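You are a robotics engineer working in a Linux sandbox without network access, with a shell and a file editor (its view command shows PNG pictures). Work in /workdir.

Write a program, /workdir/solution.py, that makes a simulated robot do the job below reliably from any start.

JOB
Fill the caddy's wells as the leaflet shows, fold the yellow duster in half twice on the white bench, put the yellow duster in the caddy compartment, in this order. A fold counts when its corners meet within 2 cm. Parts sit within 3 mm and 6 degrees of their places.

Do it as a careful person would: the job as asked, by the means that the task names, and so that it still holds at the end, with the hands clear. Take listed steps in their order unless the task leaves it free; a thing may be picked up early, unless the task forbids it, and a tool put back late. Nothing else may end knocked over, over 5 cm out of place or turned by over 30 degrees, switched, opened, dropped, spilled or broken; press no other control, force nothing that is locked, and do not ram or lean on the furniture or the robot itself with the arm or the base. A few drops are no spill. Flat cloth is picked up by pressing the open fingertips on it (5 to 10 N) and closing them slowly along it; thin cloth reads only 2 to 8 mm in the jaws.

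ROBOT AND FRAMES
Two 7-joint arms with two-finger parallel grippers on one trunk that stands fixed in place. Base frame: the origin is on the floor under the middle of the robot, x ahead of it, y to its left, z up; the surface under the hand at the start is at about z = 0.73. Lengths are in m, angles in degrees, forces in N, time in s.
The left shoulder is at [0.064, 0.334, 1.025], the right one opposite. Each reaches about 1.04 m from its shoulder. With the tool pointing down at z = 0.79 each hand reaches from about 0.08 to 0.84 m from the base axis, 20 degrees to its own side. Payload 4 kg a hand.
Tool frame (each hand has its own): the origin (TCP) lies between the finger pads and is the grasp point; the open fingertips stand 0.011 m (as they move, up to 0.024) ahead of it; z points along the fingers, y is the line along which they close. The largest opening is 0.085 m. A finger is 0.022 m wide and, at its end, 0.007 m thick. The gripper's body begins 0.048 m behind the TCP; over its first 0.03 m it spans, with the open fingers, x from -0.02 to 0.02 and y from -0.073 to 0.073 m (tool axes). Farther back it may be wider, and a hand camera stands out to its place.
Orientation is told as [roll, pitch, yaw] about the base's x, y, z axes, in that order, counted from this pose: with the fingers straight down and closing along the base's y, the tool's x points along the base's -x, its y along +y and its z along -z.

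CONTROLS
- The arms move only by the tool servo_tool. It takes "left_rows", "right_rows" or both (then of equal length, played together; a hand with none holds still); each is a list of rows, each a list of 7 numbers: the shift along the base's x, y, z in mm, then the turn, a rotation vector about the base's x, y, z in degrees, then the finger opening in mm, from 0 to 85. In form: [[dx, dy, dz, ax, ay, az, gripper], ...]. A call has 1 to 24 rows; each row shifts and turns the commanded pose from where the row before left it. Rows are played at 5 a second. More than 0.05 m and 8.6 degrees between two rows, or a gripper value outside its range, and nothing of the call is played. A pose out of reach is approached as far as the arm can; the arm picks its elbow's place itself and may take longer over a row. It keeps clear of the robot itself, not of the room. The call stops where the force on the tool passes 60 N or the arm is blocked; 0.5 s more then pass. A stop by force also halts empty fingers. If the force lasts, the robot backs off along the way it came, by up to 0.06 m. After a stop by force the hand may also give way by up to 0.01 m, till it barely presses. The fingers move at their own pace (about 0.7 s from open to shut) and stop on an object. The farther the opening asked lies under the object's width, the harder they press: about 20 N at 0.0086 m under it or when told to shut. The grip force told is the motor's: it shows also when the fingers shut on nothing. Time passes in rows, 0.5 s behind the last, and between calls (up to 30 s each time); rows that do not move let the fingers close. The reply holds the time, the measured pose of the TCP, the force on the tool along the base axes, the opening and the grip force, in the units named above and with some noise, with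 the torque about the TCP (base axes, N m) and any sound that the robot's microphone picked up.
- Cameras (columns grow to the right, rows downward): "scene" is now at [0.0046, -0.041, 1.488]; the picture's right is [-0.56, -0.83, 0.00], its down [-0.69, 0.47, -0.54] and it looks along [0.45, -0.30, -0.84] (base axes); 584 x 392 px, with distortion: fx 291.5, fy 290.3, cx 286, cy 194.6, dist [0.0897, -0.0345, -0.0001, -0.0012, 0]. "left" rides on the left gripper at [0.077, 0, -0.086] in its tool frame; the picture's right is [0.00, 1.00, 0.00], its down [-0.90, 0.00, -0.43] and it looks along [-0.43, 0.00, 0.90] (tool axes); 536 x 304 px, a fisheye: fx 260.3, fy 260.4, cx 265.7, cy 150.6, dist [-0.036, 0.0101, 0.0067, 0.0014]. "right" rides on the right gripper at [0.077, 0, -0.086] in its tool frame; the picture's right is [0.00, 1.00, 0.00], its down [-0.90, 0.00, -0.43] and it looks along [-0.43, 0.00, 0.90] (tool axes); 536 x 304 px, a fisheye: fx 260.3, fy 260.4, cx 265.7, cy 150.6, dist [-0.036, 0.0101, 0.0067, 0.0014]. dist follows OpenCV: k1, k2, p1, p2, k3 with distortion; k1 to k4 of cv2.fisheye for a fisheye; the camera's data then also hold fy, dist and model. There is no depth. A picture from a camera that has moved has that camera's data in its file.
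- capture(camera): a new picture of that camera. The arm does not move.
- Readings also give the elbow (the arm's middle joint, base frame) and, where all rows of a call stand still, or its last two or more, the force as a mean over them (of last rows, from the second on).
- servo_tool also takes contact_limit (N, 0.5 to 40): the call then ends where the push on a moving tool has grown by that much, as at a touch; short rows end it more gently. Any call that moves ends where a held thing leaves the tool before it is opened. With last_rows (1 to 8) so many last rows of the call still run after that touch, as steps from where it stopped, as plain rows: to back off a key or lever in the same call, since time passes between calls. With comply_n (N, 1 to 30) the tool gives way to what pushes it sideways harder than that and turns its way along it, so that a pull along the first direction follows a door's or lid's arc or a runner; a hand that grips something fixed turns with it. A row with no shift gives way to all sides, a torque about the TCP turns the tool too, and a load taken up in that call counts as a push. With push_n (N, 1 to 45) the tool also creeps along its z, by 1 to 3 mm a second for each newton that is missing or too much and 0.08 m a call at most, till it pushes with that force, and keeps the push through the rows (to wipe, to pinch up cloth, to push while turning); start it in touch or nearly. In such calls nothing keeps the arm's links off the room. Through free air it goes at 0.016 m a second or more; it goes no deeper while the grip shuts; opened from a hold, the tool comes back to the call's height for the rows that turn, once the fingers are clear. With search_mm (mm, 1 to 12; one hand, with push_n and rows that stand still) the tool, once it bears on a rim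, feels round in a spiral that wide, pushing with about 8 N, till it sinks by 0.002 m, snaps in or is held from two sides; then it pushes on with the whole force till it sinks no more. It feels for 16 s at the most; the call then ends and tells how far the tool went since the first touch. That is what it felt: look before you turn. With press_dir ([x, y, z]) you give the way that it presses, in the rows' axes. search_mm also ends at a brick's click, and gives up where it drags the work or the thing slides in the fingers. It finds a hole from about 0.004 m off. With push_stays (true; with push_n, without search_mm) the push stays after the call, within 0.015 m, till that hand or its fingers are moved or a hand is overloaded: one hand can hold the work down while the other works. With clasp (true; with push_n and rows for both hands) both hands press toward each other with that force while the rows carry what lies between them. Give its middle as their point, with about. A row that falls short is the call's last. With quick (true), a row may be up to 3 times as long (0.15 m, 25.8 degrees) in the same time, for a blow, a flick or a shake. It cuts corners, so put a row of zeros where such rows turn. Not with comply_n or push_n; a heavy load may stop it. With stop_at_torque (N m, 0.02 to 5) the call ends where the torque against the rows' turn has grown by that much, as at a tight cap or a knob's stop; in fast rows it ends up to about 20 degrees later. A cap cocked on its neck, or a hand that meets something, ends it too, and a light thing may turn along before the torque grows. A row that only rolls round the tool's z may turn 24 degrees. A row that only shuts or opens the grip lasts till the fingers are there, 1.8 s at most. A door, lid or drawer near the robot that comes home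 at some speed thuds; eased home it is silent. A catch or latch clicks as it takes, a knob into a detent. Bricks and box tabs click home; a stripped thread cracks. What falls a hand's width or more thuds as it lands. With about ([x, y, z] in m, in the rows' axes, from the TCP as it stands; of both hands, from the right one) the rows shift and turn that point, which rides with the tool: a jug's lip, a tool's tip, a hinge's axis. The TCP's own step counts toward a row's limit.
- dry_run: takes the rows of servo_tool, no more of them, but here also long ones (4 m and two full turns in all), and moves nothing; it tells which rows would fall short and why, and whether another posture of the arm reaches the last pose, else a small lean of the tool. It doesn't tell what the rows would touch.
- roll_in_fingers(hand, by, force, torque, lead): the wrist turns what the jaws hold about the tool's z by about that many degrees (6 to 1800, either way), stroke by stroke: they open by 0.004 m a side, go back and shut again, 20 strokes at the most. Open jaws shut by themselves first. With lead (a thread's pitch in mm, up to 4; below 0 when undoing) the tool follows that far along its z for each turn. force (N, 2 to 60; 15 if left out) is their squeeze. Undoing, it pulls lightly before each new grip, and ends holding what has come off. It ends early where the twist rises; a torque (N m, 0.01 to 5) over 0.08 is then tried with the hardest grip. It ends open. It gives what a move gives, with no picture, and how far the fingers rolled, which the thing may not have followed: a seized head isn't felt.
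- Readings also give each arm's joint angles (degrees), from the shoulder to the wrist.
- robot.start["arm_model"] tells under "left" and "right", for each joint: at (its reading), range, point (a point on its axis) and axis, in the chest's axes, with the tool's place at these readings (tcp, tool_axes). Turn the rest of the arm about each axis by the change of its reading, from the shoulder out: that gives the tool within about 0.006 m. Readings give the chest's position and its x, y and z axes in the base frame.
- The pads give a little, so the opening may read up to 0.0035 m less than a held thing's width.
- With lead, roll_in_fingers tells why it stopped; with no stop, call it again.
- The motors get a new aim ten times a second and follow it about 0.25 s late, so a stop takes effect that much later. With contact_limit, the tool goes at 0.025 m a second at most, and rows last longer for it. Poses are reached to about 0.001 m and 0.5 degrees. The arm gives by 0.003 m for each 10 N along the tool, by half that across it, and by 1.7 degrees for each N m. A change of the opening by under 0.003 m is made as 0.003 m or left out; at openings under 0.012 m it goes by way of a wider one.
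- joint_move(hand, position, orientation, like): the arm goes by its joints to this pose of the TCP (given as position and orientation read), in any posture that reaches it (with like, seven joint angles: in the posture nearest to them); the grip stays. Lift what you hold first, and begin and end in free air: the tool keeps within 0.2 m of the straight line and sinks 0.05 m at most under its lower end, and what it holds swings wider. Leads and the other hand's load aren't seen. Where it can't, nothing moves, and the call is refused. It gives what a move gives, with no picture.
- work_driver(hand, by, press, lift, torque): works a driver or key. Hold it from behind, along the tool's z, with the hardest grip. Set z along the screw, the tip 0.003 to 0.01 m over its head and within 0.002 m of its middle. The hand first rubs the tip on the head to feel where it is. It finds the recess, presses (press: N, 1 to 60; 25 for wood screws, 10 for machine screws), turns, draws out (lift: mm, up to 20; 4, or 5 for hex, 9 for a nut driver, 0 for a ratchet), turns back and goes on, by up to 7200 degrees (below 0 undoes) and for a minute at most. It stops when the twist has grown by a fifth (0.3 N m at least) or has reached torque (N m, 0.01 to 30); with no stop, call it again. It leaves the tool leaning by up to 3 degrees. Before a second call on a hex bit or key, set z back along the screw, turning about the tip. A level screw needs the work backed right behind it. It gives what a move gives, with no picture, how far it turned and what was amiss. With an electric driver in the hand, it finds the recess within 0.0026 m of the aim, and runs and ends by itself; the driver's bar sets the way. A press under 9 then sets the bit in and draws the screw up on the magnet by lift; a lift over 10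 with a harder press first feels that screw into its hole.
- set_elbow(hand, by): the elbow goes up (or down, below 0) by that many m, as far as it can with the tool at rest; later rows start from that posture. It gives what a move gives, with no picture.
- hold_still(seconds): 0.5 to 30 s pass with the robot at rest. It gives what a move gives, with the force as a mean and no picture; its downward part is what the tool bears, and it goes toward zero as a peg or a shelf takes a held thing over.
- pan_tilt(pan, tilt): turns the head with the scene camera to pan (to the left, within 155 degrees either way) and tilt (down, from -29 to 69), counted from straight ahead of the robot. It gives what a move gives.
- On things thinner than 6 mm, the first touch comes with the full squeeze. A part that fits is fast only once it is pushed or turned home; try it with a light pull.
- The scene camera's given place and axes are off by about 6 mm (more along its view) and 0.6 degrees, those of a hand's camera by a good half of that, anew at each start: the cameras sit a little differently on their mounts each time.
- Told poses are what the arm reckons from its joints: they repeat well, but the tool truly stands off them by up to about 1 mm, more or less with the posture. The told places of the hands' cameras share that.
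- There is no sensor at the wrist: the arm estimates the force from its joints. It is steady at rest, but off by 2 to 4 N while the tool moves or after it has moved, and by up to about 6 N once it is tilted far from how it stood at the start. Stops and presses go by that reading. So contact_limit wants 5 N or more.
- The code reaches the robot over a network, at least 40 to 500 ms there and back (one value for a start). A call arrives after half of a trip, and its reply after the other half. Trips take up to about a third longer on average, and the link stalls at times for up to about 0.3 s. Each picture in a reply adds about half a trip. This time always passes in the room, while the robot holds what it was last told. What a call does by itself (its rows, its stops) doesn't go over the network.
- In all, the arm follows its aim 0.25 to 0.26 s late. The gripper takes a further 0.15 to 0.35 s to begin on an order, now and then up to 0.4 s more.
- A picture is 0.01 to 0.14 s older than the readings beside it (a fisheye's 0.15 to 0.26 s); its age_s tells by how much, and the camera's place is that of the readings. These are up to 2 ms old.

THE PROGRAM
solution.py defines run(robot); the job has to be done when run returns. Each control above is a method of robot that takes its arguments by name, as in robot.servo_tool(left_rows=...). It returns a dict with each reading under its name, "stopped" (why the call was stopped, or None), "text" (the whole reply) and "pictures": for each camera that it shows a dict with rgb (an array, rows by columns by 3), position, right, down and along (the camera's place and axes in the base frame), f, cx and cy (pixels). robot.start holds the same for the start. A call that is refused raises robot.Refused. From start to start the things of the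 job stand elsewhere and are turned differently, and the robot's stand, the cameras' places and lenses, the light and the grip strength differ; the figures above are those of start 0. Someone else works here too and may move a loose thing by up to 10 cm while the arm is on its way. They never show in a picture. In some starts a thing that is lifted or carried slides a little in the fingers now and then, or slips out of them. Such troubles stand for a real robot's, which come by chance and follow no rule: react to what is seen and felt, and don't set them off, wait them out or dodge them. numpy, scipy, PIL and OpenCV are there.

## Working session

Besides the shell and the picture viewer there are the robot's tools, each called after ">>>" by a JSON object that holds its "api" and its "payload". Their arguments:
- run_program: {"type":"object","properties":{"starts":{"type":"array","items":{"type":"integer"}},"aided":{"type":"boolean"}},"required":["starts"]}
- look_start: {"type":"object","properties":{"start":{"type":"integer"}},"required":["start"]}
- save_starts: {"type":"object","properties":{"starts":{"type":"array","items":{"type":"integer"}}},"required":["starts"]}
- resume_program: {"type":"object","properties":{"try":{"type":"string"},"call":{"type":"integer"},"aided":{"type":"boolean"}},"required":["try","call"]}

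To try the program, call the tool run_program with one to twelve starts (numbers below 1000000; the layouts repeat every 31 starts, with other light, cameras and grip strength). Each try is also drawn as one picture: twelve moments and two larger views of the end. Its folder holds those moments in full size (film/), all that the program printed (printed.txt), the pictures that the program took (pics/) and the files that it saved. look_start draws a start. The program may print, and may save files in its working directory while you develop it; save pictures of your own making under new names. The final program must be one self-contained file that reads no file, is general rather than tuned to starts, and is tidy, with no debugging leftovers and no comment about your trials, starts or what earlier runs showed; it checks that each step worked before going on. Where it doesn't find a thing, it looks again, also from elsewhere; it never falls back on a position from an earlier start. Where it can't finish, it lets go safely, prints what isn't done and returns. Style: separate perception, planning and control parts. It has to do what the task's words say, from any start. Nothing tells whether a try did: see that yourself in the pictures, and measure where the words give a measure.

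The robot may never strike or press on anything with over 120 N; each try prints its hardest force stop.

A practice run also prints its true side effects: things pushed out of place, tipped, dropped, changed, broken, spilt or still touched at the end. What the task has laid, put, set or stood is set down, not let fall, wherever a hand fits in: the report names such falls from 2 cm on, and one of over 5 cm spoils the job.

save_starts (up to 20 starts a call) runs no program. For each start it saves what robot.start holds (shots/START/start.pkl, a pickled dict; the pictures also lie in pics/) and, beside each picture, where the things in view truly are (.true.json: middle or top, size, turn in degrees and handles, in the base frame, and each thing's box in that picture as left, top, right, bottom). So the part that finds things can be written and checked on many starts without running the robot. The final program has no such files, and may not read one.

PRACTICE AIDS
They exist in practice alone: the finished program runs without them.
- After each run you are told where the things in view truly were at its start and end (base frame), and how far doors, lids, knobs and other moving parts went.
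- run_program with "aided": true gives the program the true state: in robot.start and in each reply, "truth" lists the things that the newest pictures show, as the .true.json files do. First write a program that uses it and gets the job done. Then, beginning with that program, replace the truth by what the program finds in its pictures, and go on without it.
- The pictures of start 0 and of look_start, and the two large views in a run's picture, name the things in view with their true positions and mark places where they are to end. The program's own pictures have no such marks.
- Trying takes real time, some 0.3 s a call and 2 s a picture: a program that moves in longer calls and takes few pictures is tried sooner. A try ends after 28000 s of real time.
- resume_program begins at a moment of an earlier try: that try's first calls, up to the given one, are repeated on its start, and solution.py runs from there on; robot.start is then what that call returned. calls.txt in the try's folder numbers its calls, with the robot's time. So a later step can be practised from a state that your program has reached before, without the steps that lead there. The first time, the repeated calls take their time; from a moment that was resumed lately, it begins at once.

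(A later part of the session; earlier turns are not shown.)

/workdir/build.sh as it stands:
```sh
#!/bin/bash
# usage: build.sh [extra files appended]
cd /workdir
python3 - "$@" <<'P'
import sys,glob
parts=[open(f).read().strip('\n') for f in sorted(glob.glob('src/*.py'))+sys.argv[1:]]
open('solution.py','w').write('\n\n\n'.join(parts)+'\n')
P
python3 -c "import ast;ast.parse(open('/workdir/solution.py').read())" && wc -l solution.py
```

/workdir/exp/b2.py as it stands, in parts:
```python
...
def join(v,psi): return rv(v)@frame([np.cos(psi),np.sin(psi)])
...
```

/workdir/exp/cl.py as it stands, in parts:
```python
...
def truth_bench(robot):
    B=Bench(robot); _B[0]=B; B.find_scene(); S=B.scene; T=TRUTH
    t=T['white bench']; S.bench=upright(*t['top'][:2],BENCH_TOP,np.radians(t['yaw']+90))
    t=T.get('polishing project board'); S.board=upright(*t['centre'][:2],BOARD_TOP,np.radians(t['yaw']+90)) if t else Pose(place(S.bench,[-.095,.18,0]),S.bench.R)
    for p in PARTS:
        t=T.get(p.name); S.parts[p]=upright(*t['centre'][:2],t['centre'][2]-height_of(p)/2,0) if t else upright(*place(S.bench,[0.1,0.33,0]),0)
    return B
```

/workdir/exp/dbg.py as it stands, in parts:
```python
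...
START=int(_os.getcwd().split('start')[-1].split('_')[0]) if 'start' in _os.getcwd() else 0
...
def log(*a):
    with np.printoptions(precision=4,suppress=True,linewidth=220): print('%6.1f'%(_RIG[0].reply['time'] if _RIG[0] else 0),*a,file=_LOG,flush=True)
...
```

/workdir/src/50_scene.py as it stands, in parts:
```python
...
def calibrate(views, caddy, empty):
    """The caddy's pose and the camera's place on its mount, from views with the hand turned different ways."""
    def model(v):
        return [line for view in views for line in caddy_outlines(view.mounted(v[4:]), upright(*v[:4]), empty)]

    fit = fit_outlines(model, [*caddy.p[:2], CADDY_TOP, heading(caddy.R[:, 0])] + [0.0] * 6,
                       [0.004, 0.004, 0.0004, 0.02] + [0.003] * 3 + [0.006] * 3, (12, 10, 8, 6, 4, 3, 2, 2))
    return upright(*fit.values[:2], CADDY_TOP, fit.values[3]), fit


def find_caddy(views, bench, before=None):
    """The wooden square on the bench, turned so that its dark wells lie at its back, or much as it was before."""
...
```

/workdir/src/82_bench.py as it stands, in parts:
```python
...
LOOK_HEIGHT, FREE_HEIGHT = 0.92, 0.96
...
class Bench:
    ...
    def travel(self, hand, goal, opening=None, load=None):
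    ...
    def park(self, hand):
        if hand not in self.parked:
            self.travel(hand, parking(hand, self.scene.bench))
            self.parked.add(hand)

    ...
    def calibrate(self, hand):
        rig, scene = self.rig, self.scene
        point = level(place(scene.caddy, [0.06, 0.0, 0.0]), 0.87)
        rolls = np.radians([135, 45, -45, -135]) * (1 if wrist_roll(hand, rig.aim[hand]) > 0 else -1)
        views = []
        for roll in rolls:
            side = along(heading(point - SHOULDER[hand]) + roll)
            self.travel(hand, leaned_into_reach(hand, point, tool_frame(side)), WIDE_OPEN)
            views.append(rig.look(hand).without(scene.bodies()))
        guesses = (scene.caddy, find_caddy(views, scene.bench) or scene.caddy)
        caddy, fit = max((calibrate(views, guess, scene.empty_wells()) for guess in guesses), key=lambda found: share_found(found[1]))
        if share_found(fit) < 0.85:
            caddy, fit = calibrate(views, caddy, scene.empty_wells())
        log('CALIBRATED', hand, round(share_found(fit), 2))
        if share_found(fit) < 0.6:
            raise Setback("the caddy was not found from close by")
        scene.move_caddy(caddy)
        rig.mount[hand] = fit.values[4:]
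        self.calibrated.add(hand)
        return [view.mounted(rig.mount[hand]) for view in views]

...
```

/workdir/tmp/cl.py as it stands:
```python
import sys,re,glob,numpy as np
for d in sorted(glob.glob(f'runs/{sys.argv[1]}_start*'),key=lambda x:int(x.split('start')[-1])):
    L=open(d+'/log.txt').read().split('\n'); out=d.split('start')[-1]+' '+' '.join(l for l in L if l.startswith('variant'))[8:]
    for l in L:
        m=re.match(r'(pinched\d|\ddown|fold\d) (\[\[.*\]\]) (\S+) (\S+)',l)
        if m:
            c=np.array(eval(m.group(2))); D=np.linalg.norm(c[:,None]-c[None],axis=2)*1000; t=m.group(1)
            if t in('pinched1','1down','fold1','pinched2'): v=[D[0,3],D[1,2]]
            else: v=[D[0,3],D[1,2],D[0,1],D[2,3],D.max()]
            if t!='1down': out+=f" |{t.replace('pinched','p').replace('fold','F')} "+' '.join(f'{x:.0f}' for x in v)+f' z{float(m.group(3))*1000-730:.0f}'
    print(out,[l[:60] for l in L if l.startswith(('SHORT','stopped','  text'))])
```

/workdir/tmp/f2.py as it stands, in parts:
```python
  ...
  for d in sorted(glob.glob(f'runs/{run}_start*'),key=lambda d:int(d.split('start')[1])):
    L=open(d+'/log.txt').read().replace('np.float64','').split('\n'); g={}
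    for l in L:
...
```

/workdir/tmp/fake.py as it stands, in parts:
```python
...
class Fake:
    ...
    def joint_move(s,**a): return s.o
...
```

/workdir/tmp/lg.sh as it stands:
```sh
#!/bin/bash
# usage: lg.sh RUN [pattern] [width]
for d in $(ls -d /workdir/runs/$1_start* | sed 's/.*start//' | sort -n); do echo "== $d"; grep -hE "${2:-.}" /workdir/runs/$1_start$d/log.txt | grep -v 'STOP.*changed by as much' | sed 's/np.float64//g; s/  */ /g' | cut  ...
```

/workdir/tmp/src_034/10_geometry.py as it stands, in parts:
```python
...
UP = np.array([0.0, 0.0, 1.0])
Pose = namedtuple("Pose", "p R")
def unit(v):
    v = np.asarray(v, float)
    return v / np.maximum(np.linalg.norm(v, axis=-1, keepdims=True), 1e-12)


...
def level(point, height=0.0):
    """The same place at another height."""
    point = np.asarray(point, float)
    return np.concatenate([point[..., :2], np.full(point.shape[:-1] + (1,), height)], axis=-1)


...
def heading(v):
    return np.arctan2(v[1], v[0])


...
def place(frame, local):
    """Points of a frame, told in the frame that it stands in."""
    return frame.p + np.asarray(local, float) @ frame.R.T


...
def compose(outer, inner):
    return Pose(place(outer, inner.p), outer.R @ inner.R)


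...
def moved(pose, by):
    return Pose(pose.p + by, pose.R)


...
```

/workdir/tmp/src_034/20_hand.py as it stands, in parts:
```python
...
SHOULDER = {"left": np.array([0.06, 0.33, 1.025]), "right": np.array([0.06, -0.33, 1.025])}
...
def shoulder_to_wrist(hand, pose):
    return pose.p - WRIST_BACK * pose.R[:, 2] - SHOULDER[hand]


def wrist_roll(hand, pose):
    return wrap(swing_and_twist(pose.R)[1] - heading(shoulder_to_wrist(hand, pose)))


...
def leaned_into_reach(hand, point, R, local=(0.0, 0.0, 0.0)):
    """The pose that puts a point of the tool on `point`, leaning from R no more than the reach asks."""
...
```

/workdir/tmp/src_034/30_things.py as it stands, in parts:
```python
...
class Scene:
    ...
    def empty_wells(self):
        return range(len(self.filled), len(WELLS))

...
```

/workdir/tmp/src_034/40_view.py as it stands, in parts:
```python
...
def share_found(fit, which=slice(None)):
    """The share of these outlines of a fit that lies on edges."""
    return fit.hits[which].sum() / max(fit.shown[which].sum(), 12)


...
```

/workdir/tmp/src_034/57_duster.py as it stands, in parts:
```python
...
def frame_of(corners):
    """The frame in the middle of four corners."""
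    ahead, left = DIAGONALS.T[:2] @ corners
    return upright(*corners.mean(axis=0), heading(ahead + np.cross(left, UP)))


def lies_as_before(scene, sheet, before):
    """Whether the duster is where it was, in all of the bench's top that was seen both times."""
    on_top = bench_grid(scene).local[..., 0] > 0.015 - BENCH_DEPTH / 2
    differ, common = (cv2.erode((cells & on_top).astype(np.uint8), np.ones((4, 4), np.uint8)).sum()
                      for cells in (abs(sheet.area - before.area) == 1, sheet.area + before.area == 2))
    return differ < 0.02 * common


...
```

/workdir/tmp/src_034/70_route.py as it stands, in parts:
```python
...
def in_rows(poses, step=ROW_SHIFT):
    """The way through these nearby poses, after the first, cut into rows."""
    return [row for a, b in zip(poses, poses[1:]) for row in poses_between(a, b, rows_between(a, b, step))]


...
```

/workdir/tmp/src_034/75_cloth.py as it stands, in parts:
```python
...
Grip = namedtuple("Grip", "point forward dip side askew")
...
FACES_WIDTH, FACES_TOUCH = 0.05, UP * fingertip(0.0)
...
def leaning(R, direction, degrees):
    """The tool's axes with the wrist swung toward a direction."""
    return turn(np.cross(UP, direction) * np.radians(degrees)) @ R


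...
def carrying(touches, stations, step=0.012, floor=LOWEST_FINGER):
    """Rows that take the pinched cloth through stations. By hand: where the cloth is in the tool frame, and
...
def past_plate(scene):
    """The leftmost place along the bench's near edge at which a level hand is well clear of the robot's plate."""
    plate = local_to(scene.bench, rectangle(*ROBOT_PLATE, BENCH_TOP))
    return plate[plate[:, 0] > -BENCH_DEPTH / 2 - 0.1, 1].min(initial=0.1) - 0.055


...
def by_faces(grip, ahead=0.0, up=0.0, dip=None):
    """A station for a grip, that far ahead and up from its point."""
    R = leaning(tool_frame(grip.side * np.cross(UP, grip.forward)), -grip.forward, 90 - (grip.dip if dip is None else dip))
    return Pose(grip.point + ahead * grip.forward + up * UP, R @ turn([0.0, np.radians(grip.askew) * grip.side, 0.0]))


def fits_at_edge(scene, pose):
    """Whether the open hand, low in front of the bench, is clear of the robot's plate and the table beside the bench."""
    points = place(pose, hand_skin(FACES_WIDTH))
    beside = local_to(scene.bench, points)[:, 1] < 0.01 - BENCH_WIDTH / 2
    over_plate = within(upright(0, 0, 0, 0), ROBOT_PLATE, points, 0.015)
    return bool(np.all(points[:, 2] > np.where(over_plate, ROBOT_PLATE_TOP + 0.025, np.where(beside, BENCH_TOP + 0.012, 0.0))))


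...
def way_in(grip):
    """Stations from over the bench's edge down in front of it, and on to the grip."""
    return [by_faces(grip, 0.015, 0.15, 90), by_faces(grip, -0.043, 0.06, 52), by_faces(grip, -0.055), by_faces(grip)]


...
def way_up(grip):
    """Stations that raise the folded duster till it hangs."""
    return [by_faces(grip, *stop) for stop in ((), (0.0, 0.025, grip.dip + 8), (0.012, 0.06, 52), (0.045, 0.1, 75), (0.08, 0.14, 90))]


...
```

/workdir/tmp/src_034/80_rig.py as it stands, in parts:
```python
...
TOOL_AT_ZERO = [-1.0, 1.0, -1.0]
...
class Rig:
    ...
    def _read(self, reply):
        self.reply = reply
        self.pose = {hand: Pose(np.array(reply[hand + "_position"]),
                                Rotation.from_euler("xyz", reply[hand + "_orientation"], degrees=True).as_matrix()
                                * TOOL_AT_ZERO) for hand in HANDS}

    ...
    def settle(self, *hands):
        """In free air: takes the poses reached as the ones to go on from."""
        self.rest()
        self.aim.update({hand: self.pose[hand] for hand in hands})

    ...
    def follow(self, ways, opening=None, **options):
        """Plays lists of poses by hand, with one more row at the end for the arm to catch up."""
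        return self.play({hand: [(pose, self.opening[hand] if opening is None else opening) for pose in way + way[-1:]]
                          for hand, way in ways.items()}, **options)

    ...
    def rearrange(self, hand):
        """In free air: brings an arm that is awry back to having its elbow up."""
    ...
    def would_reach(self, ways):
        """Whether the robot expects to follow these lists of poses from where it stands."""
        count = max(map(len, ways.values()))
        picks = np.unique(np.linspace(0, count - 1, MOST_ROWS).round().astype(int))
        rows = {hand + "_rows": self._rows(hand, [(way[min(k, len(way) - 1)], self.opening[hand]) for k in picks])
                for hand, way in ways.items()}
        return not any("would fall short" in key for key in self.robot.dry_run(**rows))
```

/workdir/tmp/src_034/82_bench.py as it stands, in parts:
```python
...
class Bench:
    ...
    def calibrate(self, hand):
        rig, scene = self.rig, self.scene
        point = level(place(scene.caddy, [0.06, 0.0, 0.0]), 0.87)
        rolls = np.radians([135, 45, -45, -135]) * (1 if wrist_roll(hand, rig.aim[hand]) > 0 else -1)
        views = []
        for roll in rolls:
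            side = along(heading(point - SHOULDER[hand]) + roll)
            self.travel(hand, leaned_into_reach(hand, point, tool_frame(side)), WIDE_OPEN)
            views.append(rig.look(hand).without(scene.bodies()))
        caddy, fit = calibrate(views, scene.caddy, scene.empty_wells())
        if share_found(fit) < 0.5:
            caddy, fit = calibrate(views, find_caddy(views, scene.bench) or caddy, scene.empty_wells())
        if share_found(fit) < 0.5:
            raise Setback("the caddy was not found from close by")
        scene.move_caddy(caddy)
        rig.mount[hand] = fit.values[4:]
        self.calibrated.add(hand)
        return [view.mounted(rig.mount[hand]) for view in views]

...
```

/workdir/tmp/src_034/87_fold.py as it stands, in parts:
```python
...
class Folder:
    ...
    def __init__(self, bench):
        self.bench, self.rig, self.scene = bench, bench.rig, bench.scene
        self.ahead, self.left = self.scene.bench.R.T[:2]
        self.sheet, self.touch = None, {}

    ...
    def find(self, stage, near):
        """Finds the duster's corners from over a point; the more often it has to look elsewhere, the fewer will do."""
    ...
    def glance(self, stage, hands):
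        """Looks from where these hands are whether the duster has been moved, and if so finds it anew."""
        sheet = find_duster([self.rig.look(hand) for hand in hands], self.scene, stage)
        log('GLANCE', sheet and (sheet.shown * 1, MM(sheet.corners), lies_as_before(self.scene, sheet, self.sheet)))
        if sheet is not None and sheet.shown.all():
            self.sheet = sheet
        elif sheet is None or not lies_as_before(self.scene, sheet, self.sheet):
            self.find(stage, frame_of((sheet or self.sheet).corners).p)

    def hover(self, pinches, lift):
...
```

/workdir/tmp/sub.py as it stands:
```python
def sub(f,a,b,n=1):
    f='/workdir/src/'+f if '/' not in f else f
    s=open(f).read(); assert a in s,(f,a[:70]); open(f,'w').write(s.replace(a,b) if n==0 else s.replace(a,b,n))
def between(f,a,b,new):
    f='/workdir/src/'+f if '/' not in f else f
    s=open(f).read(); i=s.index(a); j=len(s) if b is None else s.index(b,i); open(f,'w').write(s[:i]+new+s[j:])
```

```bash
cd /workdir; PYTHONPATH=tmp python3 - <<'E'
from sub import *
sub('src/50_scene.py',"(12, 10, 8, 6, 4, 3, 2, 2))","(24, 18, 13, 9, 6, 4, 3, 2, 2))")
between('src/82_bench.py',"        guesses = (scene.caddy,","        log('CALIBRATED'",'''        caddy, fit = calibrate(views, scene.caddy, scene.empty_wells())
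        if share_found(fit) < 0.8:
            again = calibrate(views, find_caddy(views, scene.bench) or caddy, scene.empty_wells())
            caddy, fit = max((caddy, fit), again, key=lambda found: share_found(found[1]))
''')
f='src/87_fold.py'
sub(f,"self.sheet, self.touch = None, {}","self.sheet, self.glimpse, self.touch = None, None, {}")
sub(f,'''        elif sheet is None or not lies_as_before(self.scene, sheet, self.sheet):
            self.find(stage, frame_of((sheet or self.sheet).corners).p)
''','''        elif not any(lies_as_before(self.scene, sheet, before) for before in (self.sheet, self.glimpse) if sheet and before):
            self.find(stage, frame_of((sheet or self.sheet).corners).p)
        self.glimpse = sheet
''')
E
sed -n '/def calibrate/,/return \[view/p' src/82_bench.py; for r in 033 034; do for d in runs/${r}_*; do echo -n "${d#runs/} "; grep -E "FACES|LOW|JOINTS|REARR|UNWIND" $d/log.txt | awk '/LOW/{n++} n>=2 || /FACES/&&n==1' | sed 's/np.float64//g; s/  */ /g; s/\. / /g; s/\.\]/]/g' | cut -d' ' -f3- | sed 's/\] .*/]/; s/ None//; s/) \[.*/)/' | tr '\n' '|' | cut -c1-230; echo; done; done
```

```text
    def calibrate(self, hand):
        rig, scene = self.rig, self.scene
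        point = level(place(scene.caddy, [0.06, 0.0, 0.0]), 0.87)
        rolls = np.radians([135, 45, -45, -135]) * (1 if wrist_roll(hand, rig.aim[hand]) > 0 else -1)
        views = []
        for roll in rolls:
            side = along(heading(point - SHOULDER[hand]) + roll)
            self.travel(hand, leaned_into_reach(hand, point, tool_frame(side)), WIDE_OPEN)
            views.append(rig.look(hand).without(scene.bodies()))
        caddy, fit = calibrate(views, scene.caddy, scene.empty_wells())
        if share_found(fit) < 0.8:
            again = calibrate(views, find_caddy(views, scene.bench) or caddy, scene.empty_wells())
            caddy, fit = max((caddy, fit), again, key=lambda found: share_found(found[1]))
        log('CALIBRATED', hand, round(share_found(fit), 2))
        if share_found(fit) < 0.6:
            raise Setback("the caddy was not found from close by")
        scene.move_caddy(caddy)
        rig.mount[hand] = fit.values[4:]
        self.calibrated.add(hand)
        return [view.mounted(rig.mount[hand]) for view in views]
033_start0 FACES (-304 -135) (18, -1, 0)|LOW [-148 75 -12 121 -31 52 88]|JOINTS [-60 60 -49 135 15 17 7]|

033_start1 FACES (-304 -130) (18, -1, 12)|LOW [-152 77 -18 120 -20 51 75]|JOINTS [-58 62 -46 106 9 52 16]|

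033_start10 FACES (-304 -100) (18, -1, 0)|LOW [-80 108 -58 126 -0 -8 32]|JOINTS [ 20 75 -12 40 -26 84 30]|

033_start12 FACES (-304 -128) (18, -1, 22)|LOW [-144 77 -18 114 -16 58 68]|JOINTS [-41 65 -51 112 14 48 1]|

033_start13 FACES (-304 -71) (18, -1, 0)|LOW [-84 88 -43 115 -45 27 73]|JOINTS [ 2 62 -16 74 -16 73 49]|

033_start17 FACES (-304 -129) (18, -1, 12)|LOW [-141 75 -13 116 -24 57 79]|JOINTS [-54 60 -48 120 12 39 10]|

033_start19 FACES (-304 -145) (18, -1, 0)|LOW [-50 73 -9 109 -81 63 91]|JOINTS [ 14 76 -8 34 -23 94 42]|

033_start2 FACES (-304 -76) (18, -1, 0)|LOW [-88 104 -53 128 -20 0 55]|JOINTS [ -11 91 -86 80 -128 -72 164]|

033_start28 FACES (-304 -131) (18, -1, 0)|LOW [-80 108 -54 132 16 -17 18]|JOINTS [ 62 45 -3 127 -25 -35 -82]|

033_start3 FACES (-304 -107) (18, -1, 0)|LOW [-73 112 -62 125 -4 -16 34]|JOINTS [ 3 90 -85 54 -133 -79 174]|

033_start5 FACES (-304 -147) (18, -1, 0)|LOW [-86 101 -58 116 -7 8 35]|JOINTS [-18 57 -44 125 -15 -22 -23]|

033_start6 
034_start120 
034_start130 
034_start133 FACES (-304 -188) (18, -1, 0)|LOW [-141 74 -3 122 -40 58 99]|JOINTS [-49 59 -47 137 9 15 6]|

034_start156 
034_start181 FACES (-304 -10) (18, -1, 0)|LOW [-78 107 -52 131 22 -14 13]|JOINTS [ 8 63 -18 72 -20 66 37]|

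034_start227 FACES (-304 -68) (18, -1, 0)|LOW [-82 113 -57 131 -4 -17 40]|JOINTS [ 7 89 -87 46 -123 -86 176]|UNWIND (-107 70)|REARRANGE [ -1 82 -115 59 -113 -105 158]|REARRANGED [ 23 46 5 61 -31 87 33]|

034_start284 FACES (-304 -121) (18, -1, 0)|LOW [-70 83 -35 113 -69 35 90]|JOINTS [-22 65 -59 129 -40 -35 3]|

034_start313 FACES (-304 -85) (18, -1, 0)|LOW [-70 106 -60 121 7 -8 22]|JOINTS [ 15 65 -20 65 -19 66 29]|

034_start51 
034_start78 FACES (-304 -36) (18, -1, 0)|LOW [-80 108 -57 127 -4 -8 37]|JOINTS [ 11 58 -9 81 -31 63 44]|

034_start81 FACES (-304 -115) (18, -1, 0)|LOW [-73 86 -40 114 -62 29 85]|UNWIND (-224 -107)|REARRANGE [ -17 55 -71 68 -130 -88 97]|REARRANGED [ 7 38 -8 69 -175 -74 126]|UNWIND (-225 -107)|REARRANGE [ 6 38 -9 69 -174 -74 126]|REARRANGED [ 6 38

034_start96 FACES (-304 -99) (18, -1, 0)|LOW [-72 109 -61 122 -3 -10 33]|JOINTS [ 19 66 -10 61 -28 71 34]|
```

```bash
cd /workdir; cat > exp/w1.py <<'E'
def J(B): return ' '.join('%d'%round(x) for x in B.rig.reply['right_joint angles'])
def try_moves(B,n):
    rig=B.rig; hand='right'; rig.settle(hand); now=rig.aim[hand]; ahead=B.scene.bench.R[:,0]
    out=unit(level(now.p-SHOULDER[hand]))
    C=[('same',now),('up',moved(now,UP*.12)),('near',moved(now,UP*.03-out*.15)),('upnear',moved(now,UP*.15-out*.12)),('lean30',Pose(now.p+UP*.08,leaning(now.R,-out,30))),
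       ('right',moved(now,UP*.05+np.cross(out,UP)*.2)),('left',moved(now,UP*.05-np.cross(out,UP)*.15))]
    o=[]
    for name,pose in [C[0]]+C[1:][n%6:]+C[1:][:n%6]:
        bearing, roll = np.degrees([heading(shoulder_to_wrist(hand, pose)), wrist_roll(hand, pose)])
        angles = Rotation.from_matrix(pose.R * TOOL_AT_ZERO).as_euler("xyz", degrees=True); t=rig.reply['time']
        try: rig._read(rig.robot.joint_move(hand=hand, position=pose.p.tolist(), orientation=angles.tolist(), like=[bearing, 25.0, 0.0, 100.0, 0.0, 55.0, roll]))
        except rig.robot.Refused as e: o.append(name+' no'); continue
        rig.at_rest=False; rig.settle(hand); o.append('%s OK %s %.0fs'%(name,J(B),rig.reply['time']-t))
        if rig.reply['right_joint angles'][5]>0: break
    log('MOVES',o)
def run2(robot):
    B=truth_bench(robot); rig=B.rig; S=B.scene; hand='right'; B.park('left'); B.hand=hand; touch={hand:FACES_TOUCH}; n=START
    log('BENCH',S.bench.p,np.degrees(heading(S.bench.R[:,0])),past_plate(S))
    for y in (-0.15,-0.10,-0.05):
        if y>past_plate(S)+0.01: continue
        for askew in (0,12,22):
            grip=Grip(place(S.bench,[-.304,y,.002]),S.bench.R[:,0],18,-1,askew); down=way_in(grip); up=way_up(grip)
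            if not fits_at_edge(S, compose(by_faces(grip), Pose(-FACES_TOUCH, np.eye(3)))): log('NOFIT',y,askew); continue
            B.travel(hand, leaned_into_reach(hand, down[0].p + UP * 0.06, down[0].R, FACES_TOUCH), FACES_WIDTH); rig.rearrange(hand); j0=J(B)
            if not rig.would_reach(carrying(touch, {hand: down + up}, floor=0.0)): log('NOREACH',y,askew); continue
            s=rig.follow(carrying(touch, {hand: down[:3]}, 0.03, 0.0)); rig.settle(hand); j1=J(B)
            up=[moved(p,UP*.004-grip.forward*.03*(k<2)) for k,p in enumerate(up)]; o=[]
            s=s or rig.follow(carrying(touch, {hand: [down[2],up[0]]}, 0.01, 0.0))
            s=s or rig.follow(carrying(touch,{hand:up},floor=0.0)); rig.settle(hand)
            log('TRY',y,askew,s,j0,'|',j1,'|',J(B))
            rig.follow({hand:in_rows([rig.aim[hand],leaned_into_reach(hand,level(rig.aim[hand].p,FREE_HEIGHT),rig.aim[hand].R)])})
            if rig.reply['right_joint angles'][5]<0: try_moves(B,n); n+=1
E
./build.sh exp/dbg.py exp/cl.py exp/w1.py
```

```text
2614 solution.py
```

>>> {"api": "run_program", "payload": {"starts": [19,10,3,2,28,5], "aided": true}}

```text
start 19: the program ran to its end; ended at 197 s after 80 calls; force stops 0; side effects: none; picture: runs/035_start19/film.png
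truly, at the start (base frame, m): wooden caddy middle [0.511, -0.021, 0.752], turned 147.0 degrees; green wax pot middle [0.523, 0.328, 0.752], turned 32.0 degrees; orange polish bottle middle [0.632, 0.134, 0.777], turned -131.0 degrees; blue polish bottle middle [0.45, 0.202, 0.777], turned 92.0 degrees; white swab tube middle [0.557, 0.286, 0.764], turned 134.0 degrees; red buffing brush middle [0.759, 0.035, 0.766], turned -139.0 degrees; yellow duster middle [0.723, -0.131, 0.73], its own corners [[0.54, -0.129, 0.731], [0.713, -0.308, 0.731], [0.897, -0.135, 0.731], [0.723, 0.045, 0.731]], 100% lying open; white bench top [0.689, 0.014, 0.73], turned -45.0 degrees; caddy compartment top [0.526, 0.001, 0.745], turned 147.0 degrees; polishing project board middle [0.494, 0.074, 0.734], turned -45.0 degrees
truly, at the end (base frame, m): wooden caddy middle [0.511, -0.021, 0.752], turned 147.0 degrees; green wax pot middle [0.523, 0.328, 0.752], turned 32.0 degrees; orange polish bottle middle [0.632, 0.134, 0.777], turned -131.0 degrees; blue polish bottle middle [0.45, 0.202, 0.777], turned 92.0 degrees; white swab tube middle [0.557, 0.286, 0.764], turned 134.0 degrees; red buffing brush middle [0.759, 0.035, 0.766], turned -139.0 degrees; yellow duster middle [0.723, -0.131, 0.73], its own corners [[0.54, -0.129, 0.731], [0.713, -0.308, 0.731], [0.897, -0.135, 0.731], [0.723, 0.045, 0.731]], 100% lying open; white bench top [0.689, 0.014, 0.73], turned -45.0 degrees; caddy compartment top [0.526, 0.001, 0.745], turned 147.0 degrees; door lever middle [0.538, 0.625, 1.021], turned to -0.0 degrees (shut 0.0, open 40.0); polishing project board middle [0.494, 0.074, 0.734], turned -45.0 degrees; polishing kit leaflet middle [0.801, 0.169, 0.863], turned -45.0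 degrees; door middle [0.334, 0.829, 0.999], turned to 0.0 degrees (shut 0.0, open 100.0)
truly, parts that move: door lever turns from 0 (shut) to 40 (open) degrees: -0 at the start, -0 to -0 on the way, -0 at the end; door turns from 0 (shut) to 100 (open) degrees: 0 at the start, 0 to 0 on the way, 0 at the end

start 10: the program ran to its end; ended at 185 s after 80 calls; force stops 0; side effects: none; picture: runs/035_start10/film.png
truly, at the start (base frame, m): wooden caddy middle [0.483, 0.09, 0.752], turned 137.0 degrees; green wax pot middle [0.581, 0.247, 0.761], turned 18.0 degrees; orange polish bottle middle [0.729, 0.122, 0.768], turned -156.0 degrees; blue polish bottle middle [0.477, 0.358, 0.768], turned -59.0 degrees; white swab tube middle [0.554, 0.303, 0.773], turned 163.0 degrees; red buffing brush middle [0.559, 0.419, 0.766], turned 62.0 degrees; yellow duster middle [0.732, -0.137, 0.73], its own corners [[0.549, -0.132, 0.731], [0.719, -0.314, 0.731], [0.905, -0.144, 0.731], [0.735, 0.038, 0.731]], 100% lying open; white bench top [0.689, 0.085, 0.73], turned -45.0 degrees; caddy compartment top [0.501, 0.109, 0.745], turned 137.0 degrees; polishing project board middle [0.494, 0.145, 0.734], turned -45.0 degrees; light switch rocker middle [0.766, 0.413, 1.193], turned to 7.0 degrees (shut -7.0, open 7.0); polishing kit leaflet middle [0.801, 0.239, 0.863], turned -45.0 degrees
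truly, at the end (base frame, m): wooden caddy middle [0.483, 0.09, 0.752], turned 137.0 degrees; green wax pot middle [0.581, 0.247, 0.761], turned 18.0 degrees; orange polish bottle middle [0.729, 0.122, 0.768], turned -156.0 degrees; blue polish bottle middle [0.477, 0.358, 0.768], turned -59.0 degrees; white swab tube middle [0.554, 0.303, 0.773], turned 163.0 degrees; red buffing brush middle [0.559, 0.419, 0.766], turned 62.0 degrees; yellow duster middle [0.732, -0.137, 0.73], its own corners [[0.549, -0.132, 0.731], [0.719, -0.314, 0.731], [0.905, -0.144, 0.731], [0.735, 0.038, 0.731]], 100% lying open; white bench top [0.689, 0.085, 0.73], turned -45.0 degrees; caddy compartment top [0.501, 0.109, 0.745], turned 137.0 degrees; door middle [0.334, 0.899, 0.999], turned to 0.0 degrees (shut 0.0, open 100.0); polishing project board middle [0.494, 0.145, 0.734], turned -45.0 degrees; door lever middle [0.538, 0.695, 1.021], turned to -0.0 degrees (shut 0.0, open 40.0); polishing kit leaflet middle [0.801, 0.239, 0.863], turned -45.0 degrees
truly, parts that move: light switch rocker turns from -7 (shut) to 7 (open) degrees: 7 at the start, 7 to 7 on the way, 7 at the end; door turns from 0 (shut) to 100 (open) degrees: 0 at the start, 0 to 0 on the way, 0 at the end; door lever turns from 0 (shut) to 40 (open) degrees: -0 at the start, -0 to -0 on the way, -0 at the end

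start 3: the program ran to its end; ended at 172 s after 79 calls; force stops 0; side effects: none; picture: runs/035_start3/film.png
truly, at the start (base frame, m): wooden caddy middle [0.499, 0.15, 0.752], turned -45.0 degrees; green wax pot middle [0.642, 0.446, 0.752], turned -157.0 degrees; orange polish bottle middle [0.726, 0.141, 0.768], turned 148.0 degrees; blue polish bottle middle [0.539, 0.412, 0.768], turned 24.0 degrees; white swab tube middle [0.697, 0.222, 0.773], turned -72.0 degrees; red buffing brush middle [0.6, 0.298, 0.775], turned -128.0 degrees; yellow duster middle [0.758, -0.025, 0.73], its own corners [[0.575, -0.023, 0.731], [0.749, -0.202, 0.731], [0.932, -0.029, 0.731], [0.758, 0.151, 0.731]], 100% lying open; white bench top [0.724, 0.12, 0.73], turned -45.0 degrees; caddy compartment top [0.481, 0.132, 0.745], turned -45.0 degrees; polishing project board middle [0.53, 0.18, 0.734], turned -45.0 degrees; light switch rocker middle [0.802, 0.448, 1.193], turned to 7.0 degrees (shut -7.0, open 7.0); polishing kit leaflet middle [0.836, 0.275, 0.863], turned -45.0 degrees; door lever middle [0.573, 0.731, 1.021], turned to -0.0 degrees (shut 0.0, open 40.0)
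truly, at the end (base frame, m): wooden caddy middle [0.499, 0.15, 0.752], turned -45.0 degrees; green wax pot middle [0.642, 0.446, 0.752], turned -157.0 degrees; orange polish bottle middle [0.726, 0.141, 0.768], turned 148.0 degrees; blue polish bottle middle [0.539, 0.412, 0.768], turned 24.0 degrees; white swab tube middle [0.697, 0.222, 0.773], turned -72.0 degrees; red buffing brush middle [0.6, 0.298, 0.775], turned -128.0 degrees; yellow duster middle [0.758, -0.025, 0.73], its own corners [[0.575, -0.023, 0.731], [0.749, -0.202, 0.731], [0.932, -0.029, 0.731], [0.758, 0.151, 0.731]], 100% lying open; white bench top [0.724, 0.12, 0.73], turned -45.0 degrees; caddy compartment top [0.481, 0.132, 0.745], turned -45.0 degrees; door middle [0.369, 0.935, 0.999], turned to 0.0 degrees (shut 0.0, open 100.0); polishing project board middle [0.53, 0.18, 0.734], turned -45.0 degrees; door lever middle [0.573, 0.731, 1.021], turned to -0.0 degrees (shut 0.0, open 40.0); polishing kit leaflet middle [0.836, 0.275, 0.863], turned -45.0 degrees
truly, parts that move: light switch rocker turns from -7 (shut) to 7 (open) degrees: 7 at the start, 7 to 7 on the way, 7 at the end; door lever turns from 0 (shut) to 40 (open) degrees: -0 at the start, -0 to -0 on the way, -0 at the end; door turns from 0 (shut) to 100 (open) degrees: 0 at the start, 0 to 0 on the way, 0 at the end

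start 2: the program ran to its end; ended at 168 s after 80 calls; force stops 0; side effects: none; picture: runs/035_start2/film.png
truly, at the start (base frame, m): wooden caddy middle [0.429, 0.079, 0.752], turned -45.0 degrees; green wax pot middle [0.595, 0.13, 0.761], turned 44.0 degrees; orange polish bottle middle [0.691, 0.091, 0.769], turned 111.0 degrees; blue polish bottle middle [0.387, 0.252, 0.768], turned -53.0 degrees; white swab tube middle [0.528, 0.381, 0.764], turned 61.0 degrees; red buffing brush middle [0.641, 0.055, 0.766], turned 117.0 degrees; yellow duster middle [0.687, -0.095, 0.73], its own corners [[0.504, -0.093, 0.731], [0.678, -0.273, 0.731], [0.861, -0.099, 0.731], [0.688, 0.08, 0.73]], 100% lying open; white bench top [0.653, 0.049, 0.73], turned -45.0 degrees; caddy compartment top [0.41, 0.061, 0.745], turned -45.0 degrees; polishing project board middle [0.459, 0.11, 0.734], turned -45.0 degrees; polishing kit leaflet middle [0.766, 0.204, 0.863], turned -45.0 degrees; door lever middle [0.503, 0.66, 1.021], turned to -0.0 degrees (shut 0.0, open 40.0)
truly, at the end (base frame, m): wooden caddy middle [0.429, 0.079, 0.752], turned -45.0 degrees; green wax pot middle [0.595, 0.13, 0.761], turned 44.0 degrees; orange polish bottle middle [0.691, 0.091, 0.769], turned 111.0 degrees; blue polish bottle middle [0.387, 0.252, 0.768], turned -53.0 degrees; white swab tube middle [0.528, 0.381, 0.764], turned 61.0 degrees; red buffing brush middle [0.641, 0.055, 0.766], turned 117.0 degrees; yellow duster middle [0.687, -0.095, 0.73], its own corners [[0.504, -0.093, 0.731], [0.678, -0.273, 0.731], [0.861, -0.099, 0.731], [0.688, 0.08, 0.73]], 100% lying open; white bench top [0.653, 0.049, 0.73], turned -45.0 degrees; caddy compartment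 top [0.41, 0.061, 0.745], turned -45.0 degrees; door lever middle [0.503, 0.66, 1.021], turned to -0.0 degrees (shut 0.0, open 40.0); polishing project board middle [0.459, 0.11, 0.734], turned -45.0 degrees; light switch rocker middle [0.731, 0.377, 1.193], turned to 7.0 degrees (shut -7.0, open 7.0); polishing kit leaflet middle [0.766, 0.204, 0.863], turned -45.0 degrees
truly, parts that move: door lever turns from 0 (shut) to 40 (open) degrees: -0 at the start, -0 to -0 on the way, -0 at the end; light switch rocker turns from -7 (shut) to 7 (open) degrees: 7 at the start, 7 to 7 on the way, 7 at the end

start 28: the program ran to its end; ended at 224 s after 88 calls; force stops 0; side effects: none; picture: runs/035_start28/film.png
truly, at the start (base frame, m): wooden caddy middle [0.418, 0.131, 0.752], turned -135.0 degrees; green wax pot middle [0.509, 0.294, 0.761], turned 111.0 degrees; orange polish bottle middle [0.558, 0.24, 0.777], turned -136.0 degrees; blue polish bottle middle [0.447, 0.354, 0.777], turned -46.0 degrees; white swab tube middle [0.526, 0.382, 0.764], turned 10.0 degrees; red buffing brush middle [0.638, 0.127, 0.766], turned -71.0 degrees; yellow duster middle [0.687, -0.025, 0.73], its own corners [[0.504, -0.023, 0.731], [0.678, -0.202, 0.731], [0.861, -0.029, 0.731], [0.688, 0.151, 0.731]], 100% lying open; white bench top [0.653, 0.12, 0.73], turned -45.0 degrees; caddy compartment top [0.399, 0.15, 0.745], turned -135.0 degrees; polishing kit leaflet middle [0.766, 0.275, 0.863], turned -45.0 degrees; light switch rocker middle [0.731, 0.448, 1.193], turned to 7.0 degrees (shut -7.0, open 7.0); polishing project board middle [0.428, 0.184, 0.734], turned -46.0 degrees; door lever middle [0.503, 0.731, 1.021], turned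 to -0.0 degrees (shut 0.0, open 40.0)
truly, at the end (base frame, m): wooden caddy middle [0.418, 0.131, 0.752], turned -135.0 degrees; green wax pot middle [0.509, 0.294, 0.761], turned 111.0 degrees; orange polish bottle middle [0.558, 0.24, 0.777], turned -136.0 degrees; blue polish bottle middle [0.447, 0.354, 0.777], turned -46.0 degrees; white swab tube middle [0.526, 0.382, 0.764], turned 10.0 degrees; red buffing brush middle [0.638, 0.127, 0.766], turned -71.0 degrees; yellow duster middle [0.687, -0.025, 0.73], its own corners [[0.504, -0.023, 0.731], [0.678, -0.202, 0.731], [0.861, -0.029, 0.731], [0.688, 0.151, 0.731]], 100% lying open; white bench top [0.653, 0.12, 0.73], turned -45.0 degrees; caddy compartment top [0.399, 0.15, 0.745], turned -135.0 degrees; door middle [0.298, 0.935, 0.999], turned to 0.0 degrees (shut 0.0, open 100.0); door lever middle [0.503, 0.731, 1.021], turned to -0.0 degrees (shut 0.0, open 40.0); polishing project board middle [0.428, 0.184, 0.734], turned -46.0 degrees; polishing kit leaflet middle [0.766, 0.275, 0.863], turned -45.0 degrees
truly, parts that move: light switch rocker turns from -7 (shut) to 7 (open) degrees: 7 at the start, 7 to 7 on the way, 7 at the end; door lever turns from 0 (shut) to 40 (open) degrees: -0 at the start, -0 to -0 on the way, -0 at the end; door turns from 0 (shut) to 100 (open) degrees: 0 at the start, 0 to 0 on the way, 0 at the end

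start 5: the program ran to its end; ended at 178 s after 80 calls; force stops 0; side effects: none; picture: runs/035_start5/film.png
truly, at the start (base frame, m): wooden caddy middle [0.524, -0.027, 0.752], turned 52.0 degrees; green wax pot middle [0.4, 0.176, 0.761], turned -137.0 degrees; orange polish bottle middle [0.674, 0.102, 0.777], turned -123.0 degrees; blue polish bottle middle [0.454, 0.232, 0.777], turned -1.0 degrees; white swab tube middle [0.554, 0.341, 0.764], turned 157.0 degrees; red buffing brush middle [0.437, 0.125, 0.775], turned -113.0 degrees; yellow duster middle [0.723, -0.131, 0.73], its own corners [[0.54, -0.129, 0.731], [0.713, -0.308, 0.731], [0.897, -0.135, 0.731], [0.723, 0.045, 0.731]], 100% lying open; white bench top [0.689, 0.014, 0.73], turned -45.0 degrees; caddy compartment top [0.545, -0.043, 0.745], turned 52.0 degrees; light switch rocker middle [0.766, 0.342, 1.193], turned to 7.0 degrees (shut -7.0, open 7.0); polishing project board middle [0.479, 0.078, 0.734], turned -46.0 degrees; polishing kit leaflet middle [0.801, 0.169, 0.863], turned -45.0 degrees; door lever middle [0.538, 0.625, 1.021], turned to -0.0 degrees (shut 0.0, open 40.0)
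truly, at the end (base frame, m): wooden caddy middle [0.524, -0.027, 0.752], turned 52.0 degrees; green wax pot middle [0.4, 0.176, 0.761], turned -137.0 degrees; orange polish bottle middle [0.674, 0.102, 0.777], turned -123.0 degrees; blue polish bottle middle [0.454, 0.232, 0.777], turned -1.0 degrees; white swab tube middle [0.554, 0.341, 0.764], turned 157.0 degrees; red buffing brush middle [0.437, 0.125, 0.775], turned -113.0 degrees; yellow duster middle [0.723, -0.131, 0.73], its own corners [[0.54, -0.129, 0.731], [0.713, -0.308, 0.731], [0.897, -0.135, 0.731], [0.723, 0.045, 0.731]], 100% lying open; white bench top [0.689, 0.014, 0.73], turned -45.0 degrees; caddy compartment top [0.545, -0.043, 0.745], turned 52.0 degrees; door lever middle [0.538, 0.625, 1.021], turned to -0.0 degrees (shut 0.0, open 40.0); polishing project board middle [0.479, 0.078, 0.734], turned -46.0 degrees; light switch rocker middle [0.766, 0.342, 1.193], turned to 7.0 degrees (shut -7.0, open 7.0); polishing kit leaflet middle [0.801, 0.169, 0.863], turned -45.0 degrees; door middle [0.334, 0.829, 0.999], turned to 0.0 degrees (shut 0.0, open 100.0)
truly, parts that move: light switch rocker turns from -7 (shut) to 7 (open) degrees: 7 at the start, 7 to 7 on the way, 7 at the end; door lever turns from 0 (shut) to 40 (open) degrees: -0 at the start, -0 to -0 on the way, -0 at the end; door turns from 0 (shut) to 100 (open) degrees: 0 at the start, 0 to 0 on the way, 0 at the end
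```

```bash
cd /workdir; tmp/lg.sh 035 'TRY|MOVES|NO|BENCH|EXC' 200 | cut -d' ' -f2- | sed 's/^[0-9.]* //; s/None //' | sed -E 's/(TRY [-0-9.]+ [0-9]+) [^|]*\|/\1 |/'
```

```text
2
BENCH [0.653 0.049 0.73 ] 45.00000000000001 0.045000000000000005
TRY -0.15 0 | -88 103 -56 123 -16 1 48 | 25 41 24 77 -17 65 -44
TRY -0.15 12 | -53 75 -13 112 -75 58 89 | 16 46 21 67 -24 79 -39
TRY -0.15 22 | -49 75 -11 102 -63 65 75 | 9 52 17 57 -28 90 -38
TRY -0.1 0 | -91 108 -54 131 -14 -7 50 | -15 53 -65 81 -132 -76 83
MOVES ['same OK 24 33 12 77 -7 70 -56 12s']
TRY -0.1 12 | -74 87 -39 120 -60 27 85 | 16 42 11 75 -18 72 -46
TRY -0.1 22 | -55 77 -20 110 -61 53 79 | 11 47 10 66 -24 83 -41
TRY -0.05 0 | -92 111 -48 137 5 -13 37 | 40 36 31 88 -20 61 -49
TRY -0.05 12 | -45 78 -4 129 -89 65 114 | 27 39 22 82 -25 71 -44
TRY -0.05 22 | -43 75 -5 119 -75 64 96 | 19 43 18 76 -30 79 -39
3
BENCH [0.724 0.12 0.73 ] 45.00000000000001 0.045000000000000005
TRY -0.15 0 | -73 108 -63 120 -2 -11 30 | 27 53 26 53 -21 78 -51
TRY -0.15 12 | -42 76 -20 109 -87 52 89 | 17 59 20 39 -27 91 -49
TRY -0.15 22 | -40 76 -18 98 -71 58 72 | 12 62 16 35 -31 95 -49
TRY -0.1 0 | -72 111 -60 127 8 -20 22 | 34 51 32 59 -24 76 -52
TRY -0.1 12 | -36 75 -13 117 -97 60 100 | 24 55 23 49 -28 86 -50
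TRY -0.1 22 | -35 75 -13 107 -80 61 82 | 16 61 18 38 -33 97 -50
TRY -0.05 0 | -67 111 -53 134 21 -33 12 | 42 49 36 65 -28 74 -53
TRY -0.05 12 | -20 76 1 125 -106 78 106 | 32 52 30 58 -33 83 -50
TRY -0.05 22 | -25 74 -3 115 -91 71 93 | 23 56 23 50 -36 92 -49
5
BENCH [0.689 0.014 0.73 ] 45.00000000000001 0.045000000000000005
TRY -0.15 0 | -86 102 -60 114 5 9 23 | 10 44 4 69 -3 68 -51
TRY -0.15 12 | -72 86 -43 103 -38 35 56 | 4 51 4 56 -12 82 -44
TRY -0.15 22 | -60 81 -30 91 -42 56 54 | 0 58 3 44 -17 94 -42
TRY -0.1 0 | -88 103 -56 123 -11 2 42 | 24 41 22 76 -15 66 -46
TRY -0.1 12 | -56 76 -17 112 -73 54 88 | 15 46 18 66 -22 78 -40
TRY -0.1 22 | -50 76 -14 102 -61 63 74 | 8 52 15 56 -27 90 -38
TRY -0.05 0 | -91 108 -54 131 -11 -7 48 | -14 52 -62 81 -134 -74 84
MOVES ['same OK 24 34 13 77 -8 71 -56 15s']
TRY -0.05 12 | -74 88 -39 120 -59 26 85 | 16 42 12 74 -18 73 -46
TRY -0.05 22 | -55 77 -20 111 -61 53 80 | 11 47 11 66 -24 83 -42
10
BENCH [0.689 0.085 0.73 ] 45.00000000000001 0.045000000000000005
TRY -0.15 0 | -81 106 -60 122 -10 -6 39 | 26 47 25 66 -19 71 -47
TRY -0.15 12 | -46 75 -15 111 -82 57 90 | 18 52 21 54 -26 84 -43
TRY -0.15 22 | -43 75 -14 100 -68 62 73 | 10 59 17 43 -30 96 -44
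TRY -0.1 0 | -82 111 -58 129 -2 -14 36 | 35 45 32 71 -23 70 -48
TRY -0.1 12 | -38 75 -6 120 -92 66 102 | 25 48 26 64 -29 80 -44
TRY -0.1 22 | -38 74 -7 110 -77 66 85 | 17 54 20 55 -33 90 -43
TRY -0.05 0 | -82 115 -53 136 6 -24 34 | -4 53 -60 76 -134 -76 80
MOVES ['same OK 32 37 15 71 -9 73 -62 14s']
TRY -0.05 12 | -78 106 -55 126 -30 -1 60 | 25 44 16 70 -22 74 -51
TRY -0.05 22 | -45 78 -18 117 -78 52 93 | 18 49 13 64 -27 83 -47
19
BENCH [0.689 0.014 0.73 ] 45.00000000000001 0.045000000000000005
TRY -0.15 0 | -85 99 -57 115 -21 10 47 | 18 44 19 69 -14 69 -43
TRY -0.15 12 | -58 77 -22 103 -64 53 75 | 10 51 16 56 -21 83 -39
TRY -0.15 22 | -52 77 -16 91 -56 66 64 | 4 58 13 44 -25 96 -39
TRY -0.1 0 | -88 103 -56 123 -26 2 57 | 26 41 26 77 -18 66 -43
TRY -0.1 12 | -50 74 -10 112 -77 61 90 | 17 47 22 67 -25 79 -38
TRY -0.1 22 | -47 74 -9 102 -65 66 76 | 10 52 18 56 -29 90 -37
TRY -0.05 0 | -91 108 -55 131 -18 -7 54 | -16 55 -67 81 -130 -77 82
MOVES ['same OK 24 33 13 77 -8 70 -55 11s']
TRY -0.05 12 | -74 87 -39 120 -59 26 84 | 17 42 12 74 -18 73 -46
TRY -0.05 22 | -55 77 -20 111 -61 53 79 | 11 47 10 66 -24 83 -41
28
BENCH [0.653 0.12 0.73 ] 45.00000000000001 0.045000000000000005
TRY -0.15 0 | -80 109 -56 130 11 -15 23 | 32 44 26 72 -19 69 -51
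TRY -0.15 12 | -48 77 -18 119 -88 54 102 | 22 48 20 64 -25 79 -46
TRY -0.15 22 | -43 75 -14 110 -73 59 84 | 15 53 16 55 -30 89 -44
TRY -0.1 0 | -80 113 -52 136 12 -25 26 | 32 40 16 77 -11 65 -60
TRY -0.1 12 | -78 106 -55 126 -34 0 64 | -10 62 -70 68 -136 -83 85
MOVES ['same OK 24 41 15 64 -20 83 -54 11s']
TRY -0.1 22 | -47 78 -21 118 -76 50 92 | 18 49 12 64 -27 83 -48
TRY -0.05 0 | -82 117 -46 137 26 -20 20 | 50 41 39 82 -27 66 -52
TRY -0.05 12 | -77 109 -51 133 9 -10 26 | 26 41 8 75 -17 70 -58
TRY -0.05 22 | -68 96 -46 124 -59 14 86 | -12 67 -78 69 -137 -84 83
MOVES ['same OK 23 42 13 65 -27 87 -52 15s']
```

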